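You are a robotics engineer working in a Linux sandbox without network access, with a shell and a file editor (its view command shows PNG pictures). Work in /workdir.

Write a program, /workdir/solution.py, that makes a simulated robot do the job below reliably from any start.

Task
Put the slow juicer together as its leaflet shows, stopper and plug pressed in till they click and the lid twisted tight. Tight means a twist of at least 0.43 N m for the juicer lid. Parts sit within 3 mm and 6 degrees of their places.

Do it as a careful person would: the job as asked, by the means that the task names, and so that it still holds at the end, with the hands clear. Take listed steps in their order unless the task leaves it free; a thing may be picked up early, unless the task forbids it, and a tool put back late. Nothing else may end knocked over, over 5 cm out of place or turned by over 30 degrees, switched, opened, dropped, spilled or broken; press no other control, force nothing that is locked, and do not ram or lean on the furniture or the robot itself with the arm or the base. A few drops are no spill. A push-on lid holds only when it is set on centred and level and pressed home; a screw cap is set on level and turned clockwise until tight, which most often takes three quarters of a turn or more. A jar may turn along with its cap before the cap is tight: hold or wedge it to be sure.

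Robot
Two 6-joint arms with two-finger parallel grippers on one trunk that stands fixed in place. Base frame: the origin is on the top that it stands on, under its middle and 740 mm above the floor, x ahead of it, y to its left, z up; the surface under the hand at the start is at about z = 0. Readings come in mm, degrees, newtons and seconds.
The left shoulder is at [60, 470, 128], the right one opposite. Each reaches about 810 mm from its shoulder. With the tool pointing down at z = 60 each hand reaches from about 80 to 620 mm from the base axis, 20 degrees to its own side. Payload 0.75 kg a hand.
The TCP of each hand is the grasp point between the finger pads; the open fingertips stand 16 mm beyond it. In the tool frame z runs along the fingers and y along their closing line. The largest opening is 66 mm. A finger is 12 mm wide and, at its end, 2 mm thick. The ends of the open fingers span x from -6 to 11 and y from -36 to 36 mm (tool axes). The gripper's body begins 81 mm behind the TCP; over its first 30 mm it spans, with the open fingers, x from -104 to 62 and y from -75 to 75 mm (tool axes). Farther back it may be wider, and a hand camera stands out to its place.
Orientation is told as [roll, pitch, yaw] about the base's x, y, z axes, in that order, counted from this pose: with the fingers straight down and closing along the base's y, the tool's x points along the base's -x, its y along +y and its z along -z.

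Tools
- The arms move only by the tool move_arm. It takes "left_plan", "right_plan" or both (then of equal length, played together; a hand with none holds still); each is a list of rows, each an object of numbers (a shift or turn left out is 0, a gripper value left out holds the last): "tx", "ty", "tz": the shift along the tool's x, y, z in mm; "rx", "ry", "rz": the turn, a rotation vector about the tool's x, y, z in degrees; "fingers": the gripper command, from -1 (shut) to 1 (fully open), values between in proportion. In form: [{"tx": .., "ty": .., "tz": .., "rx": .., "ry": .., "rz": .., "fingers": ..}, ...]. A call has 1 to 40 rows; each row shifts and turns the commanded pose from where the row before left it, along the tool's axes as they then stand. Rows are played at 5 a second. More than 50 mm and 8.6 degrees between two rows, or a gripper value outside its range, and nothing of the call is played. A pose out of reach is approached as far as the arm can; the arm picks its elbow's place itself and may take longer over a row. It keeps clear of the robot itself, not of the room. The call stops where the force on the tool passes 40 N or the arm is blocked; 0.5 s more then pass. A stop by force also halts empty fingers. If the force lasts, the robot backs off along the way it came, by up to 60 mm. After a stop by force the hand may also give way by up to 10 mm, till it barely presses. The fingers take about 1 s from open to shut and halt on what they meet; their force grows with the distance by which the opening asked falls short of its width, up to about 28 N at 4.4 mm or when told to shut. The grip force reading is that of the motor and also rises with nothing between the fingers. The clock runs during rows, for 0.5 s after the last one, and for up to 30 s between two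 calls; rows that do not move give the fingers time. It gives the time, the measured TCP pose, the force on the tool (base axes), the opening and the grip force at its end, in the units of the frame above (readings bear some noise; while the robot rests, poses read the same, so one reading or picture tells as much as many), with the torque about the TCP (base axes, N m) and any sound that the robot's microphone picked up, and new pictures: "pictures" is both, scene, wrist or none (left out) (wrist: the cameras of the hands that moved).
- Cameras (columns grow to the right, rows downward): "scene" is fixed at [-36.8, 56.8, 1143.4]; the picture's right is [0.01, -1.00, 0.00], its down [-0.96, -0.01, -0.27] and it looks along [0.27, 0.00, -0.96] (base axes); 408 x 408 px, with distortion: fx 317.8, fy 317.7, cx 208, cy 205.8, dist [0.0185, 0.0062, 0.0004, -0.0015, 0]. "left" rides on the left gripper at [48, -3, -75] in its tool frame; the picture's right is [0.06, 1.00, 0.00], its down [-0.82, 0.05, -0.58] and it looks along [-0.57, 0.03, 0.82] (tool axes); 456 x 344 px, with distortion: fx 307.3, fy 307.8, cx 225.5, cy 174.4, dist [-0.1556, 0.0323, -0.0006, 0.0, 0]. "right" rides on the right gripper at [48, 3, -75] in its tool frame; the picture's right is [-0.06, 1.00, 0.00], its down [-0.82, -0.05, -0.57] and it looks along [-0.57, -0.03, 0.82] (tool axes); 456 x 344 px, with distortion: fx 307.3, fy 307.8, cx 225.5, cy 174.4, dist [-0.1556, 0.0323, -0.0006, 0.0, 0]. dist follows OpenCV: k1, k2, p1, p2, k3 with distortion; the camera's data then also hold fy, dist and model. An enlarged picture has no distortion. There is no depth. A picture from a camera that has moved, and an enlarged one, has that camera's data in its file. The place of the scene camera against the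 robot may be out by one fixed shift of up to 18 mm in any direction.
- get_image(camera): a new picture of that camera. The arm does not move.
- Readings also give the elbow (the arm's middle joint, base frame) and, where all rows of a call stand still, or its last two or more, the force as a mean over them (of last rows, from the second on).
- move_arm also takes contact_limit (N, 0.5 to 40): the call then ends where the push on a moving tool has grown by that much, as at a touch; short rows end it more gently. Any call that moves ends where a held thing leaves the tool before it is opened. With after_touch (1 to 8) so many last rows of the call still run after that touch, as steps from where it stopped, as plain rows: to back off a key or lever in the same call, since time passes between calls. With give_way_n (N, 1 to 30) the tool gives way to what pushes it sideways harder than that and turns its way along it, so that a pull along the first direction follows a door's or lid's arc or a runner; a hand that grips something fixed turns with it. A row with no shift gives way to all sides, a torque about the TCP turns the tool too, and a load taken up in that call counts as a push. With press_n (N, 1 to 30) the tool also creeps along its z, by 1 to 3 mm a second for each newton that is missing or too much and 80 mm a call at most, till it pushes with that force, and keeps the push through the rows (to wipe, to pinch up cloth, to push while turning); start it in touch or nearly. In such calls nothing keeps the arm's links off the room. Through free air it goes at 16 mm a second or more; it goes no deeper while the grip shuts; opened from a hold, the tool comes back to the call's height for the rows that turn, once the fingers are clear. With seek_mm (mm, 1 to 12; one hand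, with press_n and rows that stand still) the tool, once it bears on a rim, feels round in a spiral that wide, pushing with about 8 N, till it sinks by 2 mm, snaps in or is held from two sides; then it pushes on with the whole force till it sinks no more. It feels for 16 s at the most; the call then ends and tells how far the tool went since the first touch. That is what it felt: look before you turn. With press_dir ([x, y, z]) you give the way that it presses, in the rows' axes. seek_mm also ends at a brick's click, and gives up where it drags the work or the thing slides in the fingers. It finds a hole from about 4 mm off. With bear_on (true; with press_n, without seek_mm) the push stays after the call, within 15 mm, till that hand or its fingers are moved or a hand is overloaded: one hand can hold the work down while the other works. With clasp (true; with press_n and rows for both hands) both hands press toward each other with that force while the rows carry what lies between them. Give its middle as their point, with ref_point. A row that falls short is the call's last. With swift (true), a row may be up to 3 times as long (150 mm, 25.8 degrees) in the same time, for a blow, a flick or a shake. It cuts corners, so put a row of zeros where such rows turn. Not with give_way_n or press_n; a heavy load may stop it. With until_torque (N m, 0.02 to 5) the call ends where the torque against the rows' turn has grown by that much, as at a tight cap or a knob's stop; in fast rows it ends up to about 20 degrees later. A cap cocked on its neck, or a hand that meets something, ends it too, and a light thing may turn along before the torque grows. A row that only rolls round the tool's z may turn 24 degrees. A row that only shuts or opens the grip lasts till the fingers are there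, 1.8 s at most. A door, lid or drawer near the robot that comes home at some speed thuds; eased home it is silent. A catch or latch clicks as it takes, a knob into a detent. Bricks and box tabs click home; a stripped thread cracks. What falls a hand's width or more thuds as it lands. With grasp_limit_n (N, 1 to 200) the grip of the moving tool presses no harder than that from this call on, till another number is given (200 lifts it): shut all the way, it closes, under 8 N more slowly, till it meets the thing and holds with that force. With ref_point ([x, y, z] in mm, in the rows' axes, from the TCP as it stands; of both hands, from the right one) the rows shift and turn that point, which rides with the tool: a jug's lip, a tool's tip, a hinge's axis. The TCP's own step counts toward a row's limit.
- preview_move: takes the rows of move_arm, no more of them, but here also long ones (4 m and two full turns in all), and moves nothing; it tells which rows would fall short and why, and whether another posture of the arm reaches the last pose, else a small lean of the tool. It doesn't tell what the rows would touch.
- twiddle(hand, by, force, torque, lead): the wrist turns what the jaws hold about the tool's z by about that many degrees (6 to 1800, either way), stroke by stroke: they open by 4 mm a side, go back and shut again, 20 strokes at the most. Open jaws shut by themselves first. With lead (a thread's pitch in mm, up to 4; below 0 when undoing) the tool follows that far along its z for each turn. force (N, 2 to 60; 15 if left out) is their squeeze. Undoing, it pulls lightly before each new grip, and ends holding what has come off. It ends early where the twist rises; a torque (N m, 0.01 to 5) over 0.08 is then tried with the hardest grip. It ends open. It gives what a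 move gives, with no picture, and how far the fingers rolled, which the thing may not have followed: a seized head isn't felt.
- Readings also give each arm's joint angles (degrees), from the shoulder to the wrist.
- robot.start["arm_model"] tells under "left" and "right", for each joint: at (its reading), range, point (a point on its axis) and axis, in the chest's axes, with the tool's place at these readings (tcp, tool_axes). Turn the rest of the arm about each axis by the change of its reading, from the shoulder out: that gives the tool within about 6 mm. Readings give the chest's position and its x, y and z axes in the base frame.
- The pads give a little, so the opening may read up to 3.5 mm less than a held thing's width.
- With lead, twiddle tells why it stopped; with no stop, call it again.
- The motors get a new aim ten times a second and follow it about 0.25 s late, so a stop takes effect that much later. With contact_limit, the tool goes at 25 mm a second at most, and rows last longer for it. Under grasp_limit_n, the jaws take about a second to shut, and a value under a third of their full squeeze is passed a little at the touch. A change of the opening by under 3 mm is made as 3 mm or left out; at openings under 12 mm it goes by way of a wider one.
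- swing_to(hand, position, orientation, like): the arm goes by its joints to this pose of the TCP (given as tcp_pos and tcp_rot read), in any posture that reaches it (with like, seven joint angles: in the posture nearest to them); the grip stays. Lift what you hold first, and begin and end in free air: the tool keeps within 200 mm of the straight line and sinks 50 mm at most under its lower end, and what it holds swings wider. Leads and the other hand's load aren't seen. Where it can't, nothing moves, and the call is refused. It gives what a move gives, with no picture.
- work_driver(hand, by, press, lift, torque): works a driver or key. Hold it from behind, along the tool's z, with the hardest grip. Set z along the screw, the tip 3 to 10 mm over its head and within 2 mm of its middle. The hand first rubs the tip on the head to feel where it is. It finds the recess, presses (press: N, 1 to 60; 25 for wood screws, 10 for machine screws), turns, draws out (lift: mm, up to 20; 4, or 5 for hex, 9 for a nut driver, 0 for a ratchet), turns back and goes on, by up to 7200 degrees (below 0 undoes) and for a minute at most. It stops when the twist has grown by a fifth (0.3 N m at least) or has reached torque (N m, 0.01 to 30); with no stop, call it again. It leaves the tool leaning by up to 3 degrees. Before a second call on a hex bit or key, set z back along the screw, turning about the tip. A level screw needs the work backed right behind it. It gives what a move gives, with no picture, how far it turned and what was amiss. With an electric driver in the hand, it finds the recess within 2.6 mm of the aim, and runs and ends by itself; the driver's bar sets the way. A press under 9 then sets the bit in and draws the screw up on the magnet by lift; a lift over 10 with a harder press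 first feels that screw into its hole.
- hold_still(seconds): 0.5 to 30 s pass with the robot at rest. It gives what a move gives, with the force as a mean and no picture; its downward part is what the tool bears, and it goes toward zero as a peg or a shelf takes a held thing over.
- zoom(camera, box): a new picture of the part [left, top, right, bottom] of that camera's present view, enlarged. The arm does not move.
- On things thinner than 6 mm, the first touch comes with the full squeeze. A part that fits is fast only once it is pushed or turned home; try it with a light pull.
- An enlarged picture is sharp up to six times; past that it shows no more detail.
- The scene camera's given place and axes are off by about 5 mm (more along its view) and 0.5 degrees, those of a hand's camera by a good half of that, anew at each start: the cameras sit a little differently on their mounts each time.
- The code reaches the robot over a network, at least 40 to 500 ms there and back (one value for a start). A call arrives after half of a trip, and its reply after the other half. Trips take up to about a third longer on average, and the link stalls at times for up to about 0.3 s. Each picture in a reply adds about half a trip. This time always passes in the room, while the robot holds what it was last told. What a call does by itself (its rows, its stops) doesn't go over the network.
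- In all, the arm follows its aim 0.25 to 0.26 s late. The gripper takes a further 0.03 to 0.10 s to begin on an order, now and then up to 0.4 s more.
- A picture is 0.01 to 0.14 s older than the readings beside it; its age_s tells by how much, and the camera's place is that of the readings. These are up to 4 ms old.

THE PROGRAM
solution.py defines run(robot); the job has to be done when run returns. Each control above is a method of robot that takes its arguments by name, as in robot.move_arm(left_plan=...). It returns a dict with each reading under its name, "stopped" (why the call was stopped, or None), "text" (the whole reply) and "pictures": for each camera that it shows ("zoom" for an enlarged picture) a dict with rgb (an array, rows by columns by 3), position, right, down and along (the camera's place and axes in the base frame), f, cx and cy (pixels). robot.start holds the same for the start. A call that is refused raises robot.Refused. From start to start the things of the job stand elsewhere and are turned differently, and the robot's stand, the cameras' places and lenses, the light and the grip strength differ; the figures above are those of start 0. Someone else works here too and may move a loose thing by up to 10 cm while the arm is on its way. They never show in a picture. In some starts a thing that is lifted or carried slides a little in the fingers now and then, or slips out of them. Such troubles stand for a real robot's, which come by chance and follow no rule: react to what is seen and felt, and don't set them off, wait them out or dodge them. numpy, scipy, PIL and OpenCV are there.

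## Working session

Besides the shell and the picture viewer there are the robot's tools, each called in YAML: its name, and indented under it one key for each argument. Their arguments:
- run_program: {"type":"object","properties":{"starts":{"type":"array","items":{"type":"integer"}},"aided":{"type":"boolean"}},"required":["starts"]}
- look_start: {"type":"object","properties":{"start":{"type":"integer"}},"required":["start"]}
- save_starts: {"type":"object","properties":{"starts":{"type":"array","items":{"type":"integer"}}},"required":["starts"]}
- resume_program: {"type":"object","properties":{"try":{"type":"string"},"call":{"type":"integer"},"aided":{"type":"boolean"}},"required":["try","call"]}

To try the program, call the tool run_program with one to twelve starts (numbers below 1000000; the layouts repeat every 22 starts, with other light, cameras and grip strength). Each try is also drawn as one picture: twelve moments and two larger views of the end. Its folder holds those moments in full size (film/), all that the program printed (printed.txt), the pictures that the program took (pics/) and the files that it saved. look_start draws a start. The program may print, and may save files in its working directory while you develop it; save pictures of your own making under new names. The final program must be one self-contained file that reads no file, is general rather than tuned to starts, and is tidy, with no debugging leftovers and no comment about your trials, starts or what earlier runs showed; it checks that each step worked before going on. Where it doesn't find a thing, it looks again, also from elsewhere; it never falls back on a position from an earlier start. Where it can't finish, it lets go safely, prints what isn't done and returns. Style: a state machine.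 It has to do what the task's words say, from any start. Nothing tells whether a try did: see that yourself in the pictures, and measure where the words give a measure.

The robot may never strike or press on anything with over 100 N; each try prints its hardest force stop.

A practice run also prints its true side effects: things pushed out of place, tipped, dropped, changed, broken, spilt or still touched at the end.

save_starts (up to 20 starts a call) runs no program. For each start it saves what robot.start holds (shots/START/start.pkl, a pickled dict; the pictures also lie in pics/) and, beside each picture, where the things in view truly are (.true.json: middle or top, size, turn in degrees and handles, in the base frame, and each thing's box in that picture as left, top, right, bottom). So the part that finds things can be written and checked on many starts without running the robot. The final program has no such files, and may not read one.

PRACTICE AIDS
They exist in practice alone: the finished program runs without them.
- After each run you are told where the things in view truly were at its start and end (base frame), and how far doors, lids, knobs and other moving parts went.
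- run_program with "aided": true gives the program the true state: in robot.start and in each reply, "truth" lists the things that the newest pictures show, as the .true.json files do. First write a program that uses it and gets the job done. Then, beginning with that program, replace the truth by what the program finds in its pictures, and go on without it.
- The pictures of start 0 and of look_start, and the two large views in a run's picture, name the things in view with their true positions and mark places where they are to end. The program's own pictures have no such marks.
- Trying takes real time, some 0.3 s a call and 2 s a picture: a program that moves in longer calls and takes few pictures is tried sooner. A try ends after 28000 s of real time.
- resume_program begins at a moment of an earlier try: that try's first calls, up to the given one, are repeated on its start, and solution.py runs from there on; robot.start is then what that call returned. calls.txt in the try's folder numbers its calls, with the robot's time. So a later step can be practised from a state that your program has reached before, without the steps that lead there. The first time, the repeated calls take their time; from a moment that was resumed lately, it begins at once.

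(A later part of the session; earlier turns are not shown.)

run_program:
  starts: [4,6,7,8]
  aided: true

```text
start 4: the program ran to its end; ended at 1035 s after 667 calls; force stops 0; side effects: none; picture: runs/026_start4/film.png
truly, at the start (base frame, mm): juicer base middle [289.0, -67.0, 69.0], turned -87.0 degrees; juice cup middle [140.0, -271.0, 35.0], turned -119.0 degrees; pulp cup middle [340.0, -497.0, 35.0], turned 97.0 degrees; foam sieve middle [119.0, -164.0, 12.0], turned 83.0 degrees; juicer drum middle [454.0, 179.0, 25.0], turned -89.0 degrees; shaft seal middle [163.0, -9.0, 5.0], turned 30.0 degrees; wiper cage middle [320.0, -349.0, 28.0], turned -144.0 degrees; juice strainer middle [613.0, -373.0, 33.0], turned -140.0 degrees; juicer auger middle [475.0, -465.0, 35.0], turned -180.0 degrees; feed hopper middle [471.0, -191.0, 18.0], turned -91.0 degrees; food pusher middle [107.0, 53.0, 40.0], turned -22.0 degrees; drip stopper middle [409.0, -12.0, 11.0], turned 149.0 degrees; pulp plug middle [487.0, 20.0, 11.0], turned 94.0 degrees; juicer lid middle [191.0, 239.0, 46.0], turned -87.0 degrees; juicer leaflet middle [634.0, -70.0, 133.0], turned -90.0 degrees
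truly, at the end (base frame, mm): juicer base middle [289.0, -67.0, 69.0], turned -87.0 degrees; juice cup middle [281.0, 64.0, 47.0], turned -101.0 degrees; pulp cup middle [295.0, -199.0, 47.0], turned 159.0 degrees; foam sieve middle [280.0, 64.0, 80.0], turned 84.0 degrees; juicer drum middle [289.0, -68.0, 130.0], turned -89.0 degrees; feed hopper middle [289.0, -67.0, 243.0], turned 2.0 degrees; food pusher middle [288.0, -68.0, 234.0], turned -94.0 degrees; drip stopper middle [287.0, 10.0, 130.0], turned -180.0 degrees; juicer lid middle [289.0, -68.0, 191.0], turned 74.0 degrees; feeder leaflet middle [436.0, -947.0, 133.0], turned -92.0 degrees; feeder cover middle [150.0, -715.0, 15.0], turned -90.0 degrees; nectar basin middle [150.0, -950.0, 34.0], turned -90.0 degrees; feeder flower middle [120.0, -1100.0, 5.0], turned -56.0 degrees
approach: the auger is not where it was

start 6: the program ran to its end; ended at 1078 s after 708 calls; force stops 0; side effects: none; picture: runs/026_start6/film.png
truly, at the start (base frame, mm): juicer base middle [308.0, -78.0, 69.0], turned -95.0 degrees; juice cup middle [243.0, -341.0, 35.0], turned -164.0 degrees; pulp cup middle [266.0, -469.0, 35.0], turned -45.0 degrees; foam sieve middle [73.0, -282.0, 12.0], turned 161.0 degrees; juicer drum middle [452.0, 251.0, 25.0], turned -89.0 degrees; shaft seal middle [168.0, 23.0, 5.0], turned 114.0 degrees; wiper cage middle [380.0, -338.0, 28.0], turned -90.0 degrees; juice strainer middle [582.0, -395.0, 33.0], turned 74.0 degrees; juicer auger middle [457.0, -447.0, 35.0], turned 132.0 degrees; feed hopper middle [463.0, -217.0, 18.0], turned -88.0 degrees; food pusher middle [461.0, -81.0, 40.0], turned -88.0 degrees; drip stopper middle [115.0, -6.0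, 11.0], turned 151.0 degrees; pulp plug middle [77.0, -107.0, 11.0], turned 120.0 degrees; juicer lid middle [231.0, 205.0, 46.0], turned 80.0 degrees; puzzle slider middle [325.0, 480.0, 14.0], turned -90.0 degrees; puzzle slider middle [325.0, 565.0, 14.0], turned -90.0 degrees
truly, at the end (base frame, mm): juicer base middle [308.0, -78.0, 69.0], turned -95.0 degrees; juice cup middle [318.0, 54.0, 47.0], turned -109.0 degrees; pulp cup middle [297.0, -210.0, 47.0], turned -5.0 degrees; foam sieve middle [318.0, 52.0, 80.0], turned -169.0 degrees; juicer drum middle [308.0, -79.0, 130.0], turned -96.0 degrees; feed hopper middle [308.0, -79.0, 243.0], turned -4.0 degrees; food pusher middle [307.0, -79.0, 234.0], turned -154.0 degrees; drip stopper middle [316.0, -2.0, 130.0], turned -170.0 degrees; pulp plug middle [300.0, -158.0, 130.0], turned 115.0 degrees; juicer lid middle [308.0, -79.0, 191.0], turned -124.0 degrees; feeder leaflet middle [429.0, -950.0, 133.0], turned -90.0 degrees; feeder cover middle [150.0, -715.0, 15.0], turned -90.0 degrees; nectar basin middle [150.0, -950.0, 34.0], turned -90.0 degrees; feeder flower middle [120.0, -1100.0, 5.0], turned -56.0 degrees
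carry: the sieve doesn't show in the fingers
verify: the auger is 1.8 mm beside and 3.4 mm above its place, tilted by 0 degrees
verify: the auger is 2.0 mm beside and 3.3 mm above its place, tilted by 0 degrees

start 7: the program ran to its end; ended at 1094 s after 655 calls; force stops 0; side effects: none; picture: runs/026_start7/film.png
truly, at the start (base frame, mm): juicer base middle [348.0, -46.0, 69.0], turned -87.0 degrees; juice cup middle [297.0, -338.0, 35.0], turned -91.0 degrees; pulp cup middle [313.0, -457.0, 35.0], turned -117.0 degrees; foam sieve middle [108.0, -203.0, 12.0], turned 71.0 degrees; juicer drum middle [515.0, 170.0, 25.0], turned -87.0 degrees; shaft seal middle [128.0, 64.0, 5.0], turned -92.0 degrees; wiper cage middle [478.0, -370.0, 28.0], turned -91.0 degrees; juice strainer middle [521.0, -48.0, 33.0], turned 21.0 degrees; juicer auger middle [618.0, -402.0, 35.0], turned 68.0 degrees; feed hopper middle [515.0, -206.0, 18.0], turned -76.0 degrees; food pusher middle [203.0, 36.0, 40.0], turned 2.0 degrees; drip stopper middle [231.0, -187.0, 11.0], turned -174.0 degrees; pulp plug middle [226.0, 107.0, 11.0], turned -62.0 degrees; juicer lid middle [343.0, 314.0, 46.0], turned 128.0 degrees; juicer leaflet middle [688.0, -57.0, 133.0], turned -90.0 degrees
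truly, at the end (base frame, mm): juicer base middle [348.0, -46.0, 69.0], turned -87.0 degrees; juice cup middle [340.0, 88.0, 47.0], turned -71.0 degrees; pulp cup middle [355.0, -179.0, 47.0], turned -83.0 degrees; foam sieve middle [340.0, 88.0, 80.0], turned 45.0 degrees; juicer drum middle [348.0, -46.0, 130.0], turned -87.0 degrees; juicer auger middle [348.0, -46.0, 154.0], turned 145.0 degrees; feed hopper middle [515.0, -206.0, 18.0], turned -76.0 degrees; food pusher middle [203.0, 36.0, 40.0], turned 2.0 degrees; drip stopper middle [344.0, 32.0, 130.0], turned 175.0 degrees; pulp plug middle [352.0, -125.0, 130.0], turned 168.0 degrees; juicer lid middle [348.0, -46.0, 194.0], turned 71.0 degrees; feeder cover middle [200.0, -715.0, 15.0], turned -90.0 degrees; nectar basin middle [200.0, -950.0, 34.0], turned -90.0 degrees; feeder leaflet middle [479.0, -950.0, 133.0], turned -90.0 degrees
tighten: the right arm does not reach there
tighten: the right arm does not reach there
tighten: the right arm does not reach there
tighten: the right arm does not reach there
tighten: the right arm does not reach there
tighten: the right arm does not reach there
tighten: the right arm does not reach there
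tighten: the right arm does not reach there
tighten: the right arm does not reach there
Not done: the lid is not in its place.
Not done: the hopper is not in its place.
Not done: the pusher is not in its place.

start 8: the program ran to its end; ended at 1132 s after 664 calls; force stops 0; side effects: none; picture: runs/026_start8/film.png
truly, at the start (base frame, mm): juicer base middle [320.0, -70.0, 69.0], turned -90.0 degrees; juice cup middle [228.0, -385.0, 35.0], turned 12.0 degrees; pulp cup middle [264.0, -513.0, 35.0], turned 75.0 degrees; foam sieve middle [161.0, -211.0, 12.0], turned -107.0 degrees; juicer drum middle [475.0, 190.0, 25.0], turned -90.0 degrees; shaft seal middle [156.0, -124.0, 5.0], turned -175.0 degrees; wiper cage middle [354.0, -339.0, 28.0], turned -94.0 degrees; juice strainer middle [571.0, -400.0, 33.0], turned -117.0 degrees; juicer auger middle [404.0, -457.0, 35.0], turned 69.0 degrees; feed hopper middle [467.0, -40.0, 18.0], turned -77.0 degrees; food pusher middle [183.0, 13.0, 40.0], turned 69.0 degrees; drip stopper middle [212.0, -76.0, 11.0], turned 16.0 degrees; pulp plug middle [127.0, -343.0, 11.0], turned -26.0 degrees; juicer lid middle [136.0, 165.0, 46.0], turned -91.0 degrees; puzzle slider middle [325.0, 480.0, 14.0], turned -90.0 degrees; puzzle slider middle [325.0, 565.0, 14.0], turned -90.0 degrees
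truly, at the end (base frame, mm): juicer base middle [320.0, -70.0, 69.0], turned -90.0 degrees; juice cup middle [319.0, 62.0, 47.0], turned 66.0 degrees; pulp cup middle [320.0, -202.0, 47.0], turned 136.0 degrees; foam sieve middle [320.0, 64.0, 80.0], turned -84.0 degrees; juicer drum middle [320.0, -70.0, 130.0], turned -91.0 degrees; feed hopper middle [319.0, -70.0, 243.0], turned -62.0 degrees; food pusher middle [319.0, -71.0, 234.0], turned 69.0 degrees; drip stopper middle [321.0, 8.0, 130.0], turned -77.0 degrees; pulp plug middle [318.0, -149.0, 130.0], turned 5.0 degrees; juicer lid middle [320.0, -70.0, 191.0], turned 71.0 degrees; feeder leaflet middle [429.0, -950.0, 133.0], turned -90.0 degrees; feeder cover middle [150.0, -715.0, 15.0], turned -90.0 degrees; nectar basin middle [150.0, -950.0, 34.0], turned -90.0 degrees; feeder flower middle [120.0, -1100.0, 5.0], turned -56.0 degrees
```

```bash
cd /workdir; cut -c1-200 runs/026_start6/log.txt
```

```text
 > survey call 0 t 0 real 0
  find False missing []
 > calibrate call 11 t 11 real 48
 > survey call 11 t 11 real 48
  find True missing []
== pulp cup right lean 0 cost 0.0   call 18 t 11 real 62
  look pulp cup  sup 0.90 seen 0.56 col 0.57 [-0.1 -3.7 0.1] at [264.1 -468.6] z0.1 tilt 0.1 T[266.0 -469.0] z0 tilt 0 yaw -45
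   [28] come_down [-0.4 -0.3 0.4] P -10 -12 -6 -8 -11 -6
  hold sup 0.94 seen 0.37 k 1.00 n 1 [-0.0 -1.9 -0.1 2.0 -0.3 -0.5] open 2.1 tilt 1.9 at [261.5 -470.8] z25.2 T[263.0 -471.0] z23 tilt 2 yaw -44
  hold sup 0.94 seen 0.37 k 1.00 n 1 [0.0 0.0 0.1 0.1 0.1 -0.0] open 2.1 tilt 0.6 at [295.0 -210.6] z35.6 T[296.0 -211.0] z35 tilt 1 yaw -5
   [45] come_down  0.2 foot [0.3 0.0 0.2] tilt 0.4 [2.0 0.8 6.0] 2.1 P -5 -3 -5 -5
  look pulp cup  sup 0.93 seen 0.55 col 0.68 [0.2 -0.3 -0.4] at [296.7 -209.9] z11.6 tilt 0.1 T[297.0 -210.0] z12 tilt 0 yaw -5
== juice cup right lean 10 cost 0.3   call 50 t 79 real 98
  look juice cup  sup 0.96 seen 0.58 col 0.45 [0.2 -1.6 -0.1] at [242.2 -339.6] z-0.1 tilt 0.2 T[243.0 -341.0] z0 tilt 0 yaw -164
   [61] come_down [0.1 -0.1 -0.3] P -14 -8 -11 -11 -10 -8 -7
  hold sup 0.97 seen 0.33 k 1.00 n 1 [0.2 0.3 -0.2 -1.7 -0.8 2.0] open 3.9 tilt 2.1 at [238.6 -340.6] z26.1 T[240.0 -342.0] z24 tilt 2 yaw -166
  hold sup 0.83 seen 0.33 k 1.00 n 1 [0.0 0.0 0.1 -0.3 -0.0 0.2] open 3.9 tilt 0.9 at [316.9 53.2] z32.4 T[316.0 52.0] z32 tilt 1 yaw -110
   [80] come_down  0.3 foot [-0.1 -0.1 0.3] tilt 0.5 [-3.1 -6.3 1.2] 3.9 P -21 -17 -14 -10 -7 -4
  look juice cup  sup 0.82 seen 0.56 col 0.44 [-0.7 -0.5 -0.8] at [318.8 52.6] z11.2 tilt 0.6 T[318.0 51.0] z12 tilt 0 yaw -109
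== sieve right lean 10 cost 0.6   call 85 t 126 real 138
  look sieve  sup 0.97 seen 0.48 col 0.68 [-1.0 -0.4 -0.4] at [72.0 -279.8] z-0.4 tilt 0.1 T[73.0 -282.0] z0 tilt 0 yaw 161
    [88] MOVED sieve [73.0 -282.0 12.0] [78.0 -228.0 12.0] 0
   [96] come_down [0.4 -0.1 -0.5] P -10 -2 -1 -7 -10 -10 -11
  hold sup 0.07 seen 0.20 k 0.70 n 5 [-0.0 -0.0 -0.0 -0.0 0.0 0.0] open 0.0 tilt 0.8 at [71.3 -283.0] z28.1 T[78.0 -228.0] z0 tilt 0 yaw 160
 TROUBLE carry the sieve doesn't show in the fingers
 > recover call 99 t 146 real 152
 > survey call 101 t 152 real 155
  find True missing [] 
    sieve 0.75 at [76.9 -226.6] z-0.0 tilt 0 T[78.0 -228.0] z0 tilt 0 yaw 160
== sieve right lean 10 cost 0.6   call 110 t 163 real 171
  look sieve  sup 0.96 seen 0.48 col 0.69 [-0.1 0.6 -0.2] at [76.8 -226.0] z-0.2 tilt 0.0 T[78.0 -228.0] z0 tilt 0 yaw 160
   [121] come_down [0.4 -0.2 0.1] P -3 0 -6 -4 -5 -5
    [122] MOVED sieve [78.0 -228.0 12.0] [77.0 -229.0 15.0] 5
  hold sup 0.92 seen 0.27 k 0.70 n 5 [1.4 -0.1 4.5 -3.1 -1.3 -1.2] open 4.5 tilt 2.9 at [76.3 -228.4] z21.7 T[76.0 -231.0] z23 tilt 2 yaw 164
  hold sup 0.93 seen 0.28 k 0.70 n 5 [-0.5 0.3 3.6 -1.8 0.5 1.8] open 4.3 tilt 3.2 at [317.7 50.2] z93.1 T[316.0 49.0] z92 tilt 2 yaw -172
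    [145] MOVED juice cup [319.0 52.0 48.0] [317.0 51.0 48.0] 1
   [145] come_down  -1.5 foot [-0.5 -0.2 -1.5] tilt 1.0 [-7.7 -17.5 -1.0] 4.3 P -17 -16 -15 -12 -9 -7 -5 -2 -0 1
    [147] MOVED sieve [317.0 51.0 82.0] [318.0 52.0 80.0] 0
  look sieve  sup 0.96 seen 0.49 col 0.72 [-0.3 0.1 -0.6] at [318.5 53.1] z67.4 tilt 0.1 T[318.0 52.0] z68 tilt 0 yaw -169
== drum left lean 20 cost 1.1   call 150 t 232 real 233
  look drum  sup 0.81 seen 0.30 col 0.74 [1.2 -0.3 -0.5] at [454.0 250.7] z-0.5 tilt 0.2 T[452.0 251.0] z0 tilt 0 yaw -89
   [162] come_down [0.6 -0.7 -0.1] P -6 -7 -7 -6 -6 -6 -6
  hold sup 0.85 seen 0.17 k 1.00 n 1 [0.2 -0.0 -0.6 0.3 -0.5 -0.2] open 3.1 tilt 0.8 at [450.6 252.8] z21.4 T[449.0 253.0] z21 tilt 1 yaw -90
  hold sup 0.61 seen 0.17 k 1.00 n 1 [0.1 -0.0 -0.2 0.1 -0.2 -0.1] open 3.1 tilt 1.4 at [306.7 -76.9] z148.0 T[307.0 -78.0] z145 tilt 2 yaw -95
   [184] come_down  0.5 foot [0.2 -0.6 0.5] tilt 0.7 [9.2 -19.0 5.0] 3.1 P -25 -24 -24 -25 -24 -23 -23 -24 -23 -23 -23 -23 -22 -21 -21 -20
  look drum  sup 0.71 seen 0.23 col 0.66 [-0.2 -0.7 -1.3] at [307.8 -78.7] z103.7 tilt 0.0 T[307.0 -79.0] z105 tilt 0 yaw -95
== stopper left lean 10 cost 1.2   call 189 t 295 real 285
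  look stopper  sup 0.92 seen 0.74 col 0.58 [-0.3 -0.3 -1.4] at [115.1 -4.8] z-1.4 tilt 0.2 T[115.0 -6.0] z0 tilt 0 yaw 151
   [199] come_down [0.2 -0.6 0.3] P -8 -6 -5 -4 -4 -4
  hold sup 0.79 seen 0.46 k 1.00 n 3 [-0.3 0.8 0.5 -0.6 -0.3 0.4] open 17.6 tilt 0.1 at [114.5 -4.7] z22.1 T[115.0 -5.0] z24 tilt 1 yaw 151
  hold sup 0.70 seen 0.55 k 0.93 n 3 [0.8 0.1 -1.5 0.2 -0.2 -0.0] open 17.6 tilt 0.8 at [315.1 2.5] z161.0 T[315.0 2.0] z161 tilt 1 yaw -168
     spouts sup 0.45 seen 0.71 [-0.6 -0.4] yaw -0.5 T[307.0 -79.0] z105 tilt 0 yaw -95
    [213] MOVED juice cup [317.0 51.0 48.0] [318.0 54.0 47.0] 0
    [213] MOVED sieve [318.0 52.0 80.0] [319.0 55.0 80.0] 0
   [220] come_down  0.6 foot [0.1 -0.1 0.6] tilt 1.0 [8.4 -15.3 10.1] 18.3 P -22 -21 -21 -21 -20 -19 -18 -18 -17 -14 -13 -11 -11
   [221] press 10 tips [0.1 -0.9 12.4] elbow 63 [6.9 -11.0 15.0] 18.3
    [222] snap None
   [222] press 14 tips [0.3 -0.8 11.5] elbow 65 [3.3 -5.7 17.5] 18.3
  look stopper  sup 0.88 seen 0.75 col 0.56 [-0.6 0.1 -1.4] at [314.3 -0.6] z117.6 tilt 0.4 T[314.0 0.0] z119 tilt 0 yaw -168
== plug right lean 0 cost 0.0   call 228 t 352 real 349
  look plug  sup 0.76 seen 0.65 col 0.70 [-0.7 1.1 -1.3] at [76.4 -104.2] z-1.3 tilt 0.1 T[77.0 -107.0] z0 tilt 0 yaw 120
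   [240] come_down [0.1 0.3 0.1] P -4 -2 -1 1 -0 0
  hold sup 0.76 seen 0.52 k 0.93 n 3 [0.5 -0.3 -1.2 0.3 0.7 0.9] open 25.2 tilt 1.4 at [75.9 -107.7] z27.3 T[76.0 -110.0] z27 tilt 1 yaw 120
  hold sup 0.71 seen 0.52 k 0.93 n 3 [0.2 -0.1 -0.5 -0.2 -0.1 0.6] open 25.2 tilt 0.5 at [297.9 -159.7] z167.4 T[298.0 -160.0] z167 tilt 1 yaw 115
     spouts sup 0.61 seen 0.41 [-0.1 0.1] yaw -0.1 T[308.0 -78.0] z105 tilt 0 yaw -95
    [255] snap None
   [255] come_down  0.7 foot [0.3 0.4 0.7] tilt 0.6 [2.0 1.5 18.8] 26.3 P -2 -1 -0 1 1 3 5 7
  look plug  sup 0.82 seen 0.65 col 0.64 [0.2 0.8 -1.2] at [301.0 -156.8] z117.5 tilt 0.1 T[301.0 -158.0] z119 tilt 0 yaw 116
== sieve left lean 0 cost 0.7  TOUCHUP call 260 t 408 real 398
  look sieve  sup 0.90 seen 0.39 col 0.74 [1.5 2.5 -0.8] at [320.0 55.7] z67.2 tilt 0.8 T[319.0 55.0] z68 tilt 0 yaw -169
== seal right lean 0 cost 1.3   call 263 t 423 real 408
  look seal  sup 0.71 seen 0.74 col 0.71 [0.0 0.2 -0.1] at [167.7 24.0] z-0.1 tilt 0.0 T[168.0 23.0] z0 tilt 0 yaw 114
   [274] come_down [-0.4 0.5 0.0] P -1 -1 -0 -1 0
  hold sup 0.83 seen 0.56 k 0.86 n 4 [-0.9 -1.7 1.2 -0.0 -0.4 -0.3] open 18.9 tilt 0.4 at [168.2 22.1] z23.1 T[168.0 20.0] z24 tilt 1 yaw 111
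  hold sup 0.73 seen 0.56 k 0.86 n 4 [-0.0 -0.3 -0.0 0.1 -1.2 0.3] open 18.9 tilt 0.5 at [306.9 -79.5] z156.3 T[307.0 -80.0] z157 tilt 1 yaw 91
   [286] come_down  0.2 foot [-0.0 0.0 0.2] tilt 0.2 [6.4 11.1 12.2] 22.6 P -2 -3 -2 -2 -1 -0
   [288] press 10 tips [-0.4 -0.0 15.8] elbow 74 [4.4 7.3 15.1] 22.0
   [289] press 14 tips [0.1 0.6 4.4] elbow 76 [5.0 6.6 17.2] 22.0
  look seal  sup 0.88 seen 0.54 col 0.55 [0.5 1.0 -6.0] at [308.4 -77.1] z114.0 tilt 1.4 T[309.0 -78.0] z115 tilt 1 yaw 91
 > push_seal call 295 t 484 real 474
    [309] MOVED sieve [319.0 55.0 80.0] [318.0 53.0 80.0] 0
   [310] come_down [-0.4 0.6 6.2] P -21 -20 -18 -16 -13 -10 -6 -3 -0 3 7
   [311] press 12 tips [-0.4 0.4 12.9] elbow 77 [-0.8 1.5 17.3] 17.9
    [312] MOVED seal [309.0 -78.0 120.0] [309.0 -78.0 116.0] 1
   [312] press 16 tips [-0.4 0.6 10.4] elbow 78 [0.3 3.7 21.9] 17.9
  look seal  sup 0.86 seen 0.49 col 0.58 [0.6 0.9 0.9] at [308.5 -77.2] z110.9 tilt 1.5 T[309.0 -78.0] z111 tilt 1 yaw 91
== cage right lean 0 cost 4.0   call 318 t 516 real 510
  look cage  sup 0.87 seen 0.29 col 0.51 [0.8 -3.0 -0.7] at [379.2 -338.3] z-0.7 tilt 0.1 T[380.0 -338.0] z0 tilt 0 yaw -90
   [327] come_down [-0.3 -0.3 -0.0] P -3 -4 -4 -5 -3
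    [328] MOVED cage [380.0 -338.0 28.0] [377.0 -340.0 28.0] 0
  hold sup 0.87 seen 0.13 k 1.00 n 1 [0.3 -0.9 -0.3 0.1 -0.2 -3.5] open 2.3 tilt 0.8 at [374.6 -341.7] z24.9 T[376.0 -342.0] z25 tilt 1 yaw -86
  hold sup 0.86 seen 0.13 k 1.00 n 1 [0.0 0.1 -0.3 0.3 -0.1 -0.1] open 2.3 tilt 0.8 at [306.5 -79.0] z172.7 T[307.0 -79.0] z172 tilt 1 yaw -110
   [352] come_down  0.1 foot [0.2 -0.1 0.1] tilt 0.5 [4.7 7.2 13.2] 2.5 P -24 -24 -23 -23 -23 -23 -22 -21 -21 -19 -18 -16 -14 -13 -10 -8 -6 -4
  look cage  sup 0.89 seen 0.28 col 0.54 [-0.0 -0.6 -1.2] at [308.0 -78.6] z108.8 tilt 0.1 T[308.0 -79.0] z110 tilt 0 yaw -110
== strainer right lean 0 cost 2.8   call 357 t 570 real 561
  look strainer  sup 0.95 seen 0.36 col 0.49 [0.9 -4.3 -0.4] at [580.6 -396.9] z-0.4 tilt 0.1 T[582.0 -395.0] z0 tilt 0 yaw 74
   [365] come_down [0.0 -0.2 -0.4] P -2 -1 -1 0
  hold sup 0.92 seen 0.22 k 1.00 n 1 [0.3 0.1 -0.3 3.0 0.1 -1.9] open 3.5 tilt 3.2 at [577.2 -399.1] z23.2 T[579.0 -398.0] z21 tilt 3 yaw 77
  hold sup 0.84 seen 0.21 k 1.00 n 1 [0.1 0.1 1.7 -1.3 1.7 -0.2] open 3.0 tilt 2.9 at [306.7 -78.8] z180.6 T[307.0 -79.0] z179 tilt 3 yaw 131
   [392] come_down  0.6 foot [0.3 -0.1 0.6] tilt 0.4 [11.5 15.1 4.5] 2.9 P -24 -24 -24 -24 -26 -26 -27 -27 -25 -25 -26 -25 -26 -26 -26 -25 -24 -24 -23 -23 -22
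  look strainer  sup 0.88 seen 0.34 col 0.34 [0.4 0.7 -0.7] at [308.3 -77.4] z109.3 tilt 0.2 T[308.0 -78.0] z110 tilt 0 yaw 131
== auger right lean 0 cost 0.0   call 397 t 627 real 618
  look auger  sup 0.79 seen 0.71 col 0.50 [1.2 -4.1 -0.9] at [455.3 -447.4] z-0.9 tilt 0.5 T[457.0 -447.0] z0 tilt 0 yaw 132
   [406] come_down [-0.3 -0.3 -0.1] P 2 2 1 2 2
  hold sup 0.84 seen 0.53 k 1.00 n 1 [0.4 -0.6 -0.3 -0.2 -0.8 1.6] open 12.7 tilt 0.2 at [451.9 -449.2] z24.8 T[453.0 -448.0] z25 tilt 1 yaw 132
  hold sup 0.82 seen 0.53 k 1.00 n 1 [-0.0 0.0 -0.0 0.4 -0.1 0.5] open 12.7 tilt 1.0 at [308.5 -77.3] z187.0 T[308.0 -78.0] z187 tilt 2 yaw -172
   [442] come_down  13.0 foot [0.5 0.3 13.0] tilt 3.9 [8.4 8.9 23.6] 12.7 P -27 -29 -30 -25 -26 -24 -23 -24 -25 -23 -23 -24 -25 -25 -20 -20 -18 -12 -7 -4 -1 3 8
   [443] bear_down (6, 6) 2.2 foot [0.1 -0.0 10.8] tilt 3.8 [6.9 12.5 18.2] 12.7 P 
   [444] bear_down (6, 6) 5.3 foot [-0.6 -1.1 5.5] tilt 3.4 [4.1 6.3 9.8] 12.7 P 
   [447] sink  0.4 foot [0.2 -0.4 0.4] tilt 0.4 [5.2 6.1 17.7] 12.7 P 4 4
  look auger  sup 0.93 seen 0.69 col 0.69 [-1.0 -1.5 3.4] at [307.1 -79.6] z122.4 tilt 0.2 T[308.0 -79.0] z120 tilt 1 yaw -158
 PRINT verify: the auger is 1.8 mm beside and 3.4 mm above its place, tilted by 0 degrees
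== auger right lean 0 cost 0.0   call 452 t 700 real 717
  look auger  sup 0.95 seen 0.70 col 0.70 [-0.1 0.2 0.0] at [306.9 -79.5] z122.4 tilt 0.5 T[308.0 -79.0] z120 tilt 1 yaw -158
   [462] come_down [-0.0 -0.2 0.4] P -23 -23 -23 -23 -22 -22
  hold sup 0.90 seen 0.52 k 1.00 n 1 [0.7 0.7 -1.1 0.3 -2.3 -0.0] open 12.9 tilt 2.9 at [305.8 -80.7] z154.1 T[307.0 -80.0] z149 tilt 3 yaw -158
  hold sup 0.94 seen 0.51 k 1.00 n 1 [-2.1 -0.2 4.4 0.0 -0.6 -2.2] open 12.9 tilt 0.3 at [309.3 -76.5] z181.4 T[309.0 -77.0] z182 tilt 1 yaw -156
   [490] come_down  0.1 foot [0.2 0.5 0.1] tilt 0.5 [9.9 18.5 7.0] 12.9 P -22 -23 -25 -24 -24 -26 -24 -23 -24 -22 -23 -24 -25 -24 -22 -22 -23 -23 -23 -22
  look auger  sup 0.90 seen 0.66 col 0.69 [-1.6 -1.2 3.3] at [306.5 -79.3] z122.3 tilt 0.3 T[308.0 -79.0] z120 tilt 1 yaw -158
 PRINT verify: the auger is 2.0 mm beside and 3.3 mm above its place, tilted by 0 degrees
== auger right lean 0 cost 0.0   call 495 t 752 real 773
  look auger  sup 0.94 seen 0.70 col 0.70 [0.1 -0.1 0.3] at [306.5 -79.4] z122.6 tilt 0.3 T[308.0 -79.0] z120 tilt 1 yaw -158
   [505] come_down [0.1 0.3 -1.7] P -25 -22 -23 -24 -22 -23
  hold sup 0.81 seen 0.54 k 1.00 n 1 [0.7 0.3 -0.0 2.8 -2.1 0.4] open 12.9 tilt 3.6 at [306.3 -82.1] z155.2 T[307.0 -81.0] z152 tilt 2 yaw -158
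  hold sup 0.77 seen 0.53 k 1.00 n 1 [0.4 -0.3 -0.5 -0.7 -0.5 0.3] open 12.9 tilt 0.7 at [308.5 -80.0] z188.0 T[309.0 -79.0] z184 tilt 3 yaw -158
   [544] come_down  2.6 foot [1.9 1.8 2.6] tilt 3.3 [5.9 6.0 21.4] 12.9 P -26 -27 -25 -25 -26 -24 -24 -25 -24 -25 -25 -22 -22 -22 -22 -23 -23 -23 -18 -16 -12 -8 -6 -0 5 8
  look auger  sup 0.90 seen 0.87 col 0.65 [-1.4 -1.6 2.4] at [307.7 -79.1] z121.4 tilt 2.1 T[309.0 -78.0] z118 tilt 2 yaw -156
== lid left lean 30 cost 2.9   call 549 t 816 real 865
  look lid  sup 0.60 seen 0.78 col 0.77 [1.0 0.4 0.2] at [232.7 205.9] z0.2 tilt 0.1 T[231.0 205.0] z0 tilt 0 yaw 80
   [561] come_down [-1.0 -0.2 -0.1] P -11 -10 -6 -6 -7 -9 -7
  hold sup 0.54 seen 0.71 k 1.00 n 1 [-0.2 -0.5 -0.1 0.1 -0.6 0.0] open 42.1 tilt 0.4 at [230.9 207.1] z26.4 T[229.0 206.0] z26 tilt 0 yaw 79
  hold sup 0.47 seen 0.71 k 1.00 n 1 [0.0 -0.0 -0.1 0.0 0.0 -0.0] open 42.1 tilt 1.3 at [307.6 -78.5] z169.3 T[308.0 -79.0] z167 tilt 1 yaw 45
    [578] MOVED strainer [308.0 -79.0 144.0] [308.0 -77.0 143.0] 0
    [578] MOVED plug [301.0 -158.0 130.0] [301.0 -156.0 130.0] 0
   [578] come_down  0.1 foot [0.2 0.3 0.1] tilt 0.2 [9.7 -21.7 5.2] 42.0 P -24 -25 -24 -24 -25 -24
    [579] MOVED cage [308.0 -79.0 138.0] [308.0 -77.0 138.0] 0
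  look lid  sup 0.53 seen 0.74 col 0.83 [0.5 0.2 2.8] at [308.4 -77.8] z148.1 tilt 0.1 T[308.0 -78.0] z148 tilt 0 yaw 44
 > tighten call 583 t 874 real 920
   [597] come_down [-0.1 0.2 -0.9] P -24 -27 -25 -23 -21 -23 -25 -23 -24
    [599] MOVED stopper [315.0 -1.0 130.0] [317.0 -1.0 130.0] 0
    [601] MOVED cage [308.0 -77.0 138.0] [308.0 -79.0 138.0] 0
    [601] MOVED strainer [308.0 -77.0 143.0] [308.0 -79.0 143.0] 0
    [601] MOVED plug [301.0 -156.0 130.0] [300.0 -158.0 131.0] 0
    [609] MOVED lid [308.0 -78.0 194.0] [308.0 -79.0 192.0] 0
   [611] roll 12 0.27 q6 7 T[308.0 -79.0] z146 tilt 0 yaw -111
   [612] roll 3 0.4 q6 10 T[308.0 -79.0] z146 tilt 0 yaw -114
   [613] roll 3 0.44 q6 12 T[308.0 -79.0] z146 tilt 0 yaw -117
   [614] roll 3 0.53 q6 15 T[308.0 -79.0] z146 tilt 0 yaw -119
   [615] roll 3 0.6 q6 18 T[308.0 -79.0] z146 tilt 0 yaw -122
   [616] roll 3 0.68 q6 20 T[308.0 -79.0] z146 tilt 0 yaw -124
   [617] roll -1 0.29 q6 20 T[308.0 -79.0] z146 tilt 0 yaw -124
  look lid  sup 0.54 seen 0.86 col 0.80 [-0.5 -1.2 -3.1] at [308.0 -79.2] z145.0 tilt 0.1 T[308.0 -79.0] z145 tilt 0 yaw -124
== hopper right lean 0 cost 0.1   call 623 t 940 real 1017
  look hopper  sup 0.94 seen 0.44 col 0.72 [0.7 -2.0 -0.6] at [462.8 -217.3] z-0.6 tilt 0.1 T[463.0 -217.0] z0 tilt 0 yaw -88
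   [633] come_down [-0.8 -0.1 -0.3] P -0 1 1 1 -0 1
  hold sup 1.00 seen 0.14 k 1.00 n 1 [0.1 0.9 0.6 0.4 0.7 1.2] open 1.7 tilt 1.5 at [459.4 -218.8] z26.1 T[460.0 -218.0] z26 tilt 1 yaw -90
  hold sup 0.97 seen 0.14 k 1.00 n 1 [-0.0 -0.0 0.3 0.1 0.1 -0.0] open 1.7 tilt 0.6 at [307.6 -78.4] z253.5 T[308.0 -79.0] z254 tilt 1 yaw -3
   [646] come_down  -0.2 foot [0.2 0.3 -0.2] tilt 0.2 [9.9 18.8 9.7] 1.7 P -23 -24 -25 -23 -23 -25 -25
  look hopper  sup 0.93 seen 0.43 col 0.77 [-0.4 -0.1 -0.5] at [307.5 -78.1] z224.5 tilt 0.2 T[308.0 -79.0] z225 tilt 0 yaw -4
== pusher right lean 20 cost 1.6   call 651 t 980 real 1055
  look pusher  sup 0.82 seen 0.77 col 0.47 [-0.2 -1.2 -0.4] at [460.2 -81.0] z-0.4 tilt 0.1 T[461.0 -81.0] z0 tilt 0 yaw -88
   [662] come_down [-0.0 -0.7 -1.0] P 0 -0 1 2 2 3 4
  hold sup 0.79 seen 0.58 k 1.00 n 1 [-0.6 0.7 0.0 0.5 -0.2 -0.3] open 23.8 tilt 0.6 at [457.0 -82.4] z19.8 T[457.0 -82.0] z20 tilt 1 yaw -88
  hold sup 0.80 seen 0.58 k 1.00 n 1 [0.0 0.0 -0.0 -0.0 -0.0 -0.0] open 23.8 tilt 0.9 at [308.0 -76.8] z277.4 T[308.0 -77.0] z277 tilt 1 yaw -153
   [696] come_down  -0.4 foot [-0.3 0.4 -0.4] tilt 0.7 [10.0 14.3 8.5] 23.8 P -29 -30 -23 -24 -22 -24 -25 -23 -23 -24 -24 -23 -25 -22 -23 -23 -23 -24 -24 -23 -24 -24 -24 -22
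  look pusher  sup 0.70 seen 0.68 col 0.50 [-1.3 -1.3 -0.2] at [306.7 -79.4] z194.1 tilt 0.1 T[307.0 -79.0] z194 tilt 0 yaw -154
== pulp cup right lean 20 cost 1.0  TOUCHUP call 701 t 1048 real 1129
  look pulp cup  sup 0.93 seen 0.52 col 0.51 [0.2 0.2 -0.1] at [296.8 -209.7] z11.9 tilt 0.2 T[297.0 -210.0] z12 tilt 0 yaw -5
== sieve left lean 0 cost 0.5  TOUCHUP call 703 t 1054 real 1132
  look sieve  sup 0.93 seen 0.36 col 0.75 [-1.7 -3.6 -0.5] at [318.3 52.1] z67.5 tilt 0.8 T[318.0 52.0] z68 tilt 0 yaw -169
END t 1077 real 1145 calls 708
   base T[308.0 -78.0] z0 tilt 0 yaw -95
   pulp cup T[297.0 -210.0] z12 tilt 0 yaw -5
   juice cup T[318.0 54.0] z12 tilt 0 yaw -109
   sieve T[318.0 52.0] z68 tilt 0 yaw -169
   drum T[308.0 -79.0] z105 tilt 0 yaw -96
   stopper T[316.0 -2.0] z119 tilt 0 yaw -170
   plug T[300.0 -158.0] z119 tilt 0 yaw 115
   seal T[308.0 -78.0] z111 tilt 0 yaw 90
   cage T[308.0 -79.0] z110 tilt 0 yaw -111
   strainer T[308.0 -79.0] z110 tilt 0 yaw 129
   auger T[308.0 -79.0] z120 tilt 0 yaw -156
   lid T[308.0 -79.0] z145 tilt 0 yaw -124
   hopper T[308.0 -79.0] z225 tilt 0 yaw -4
   pusher T[307.0 -79.0] z194 tilt 0 yaw -154
```

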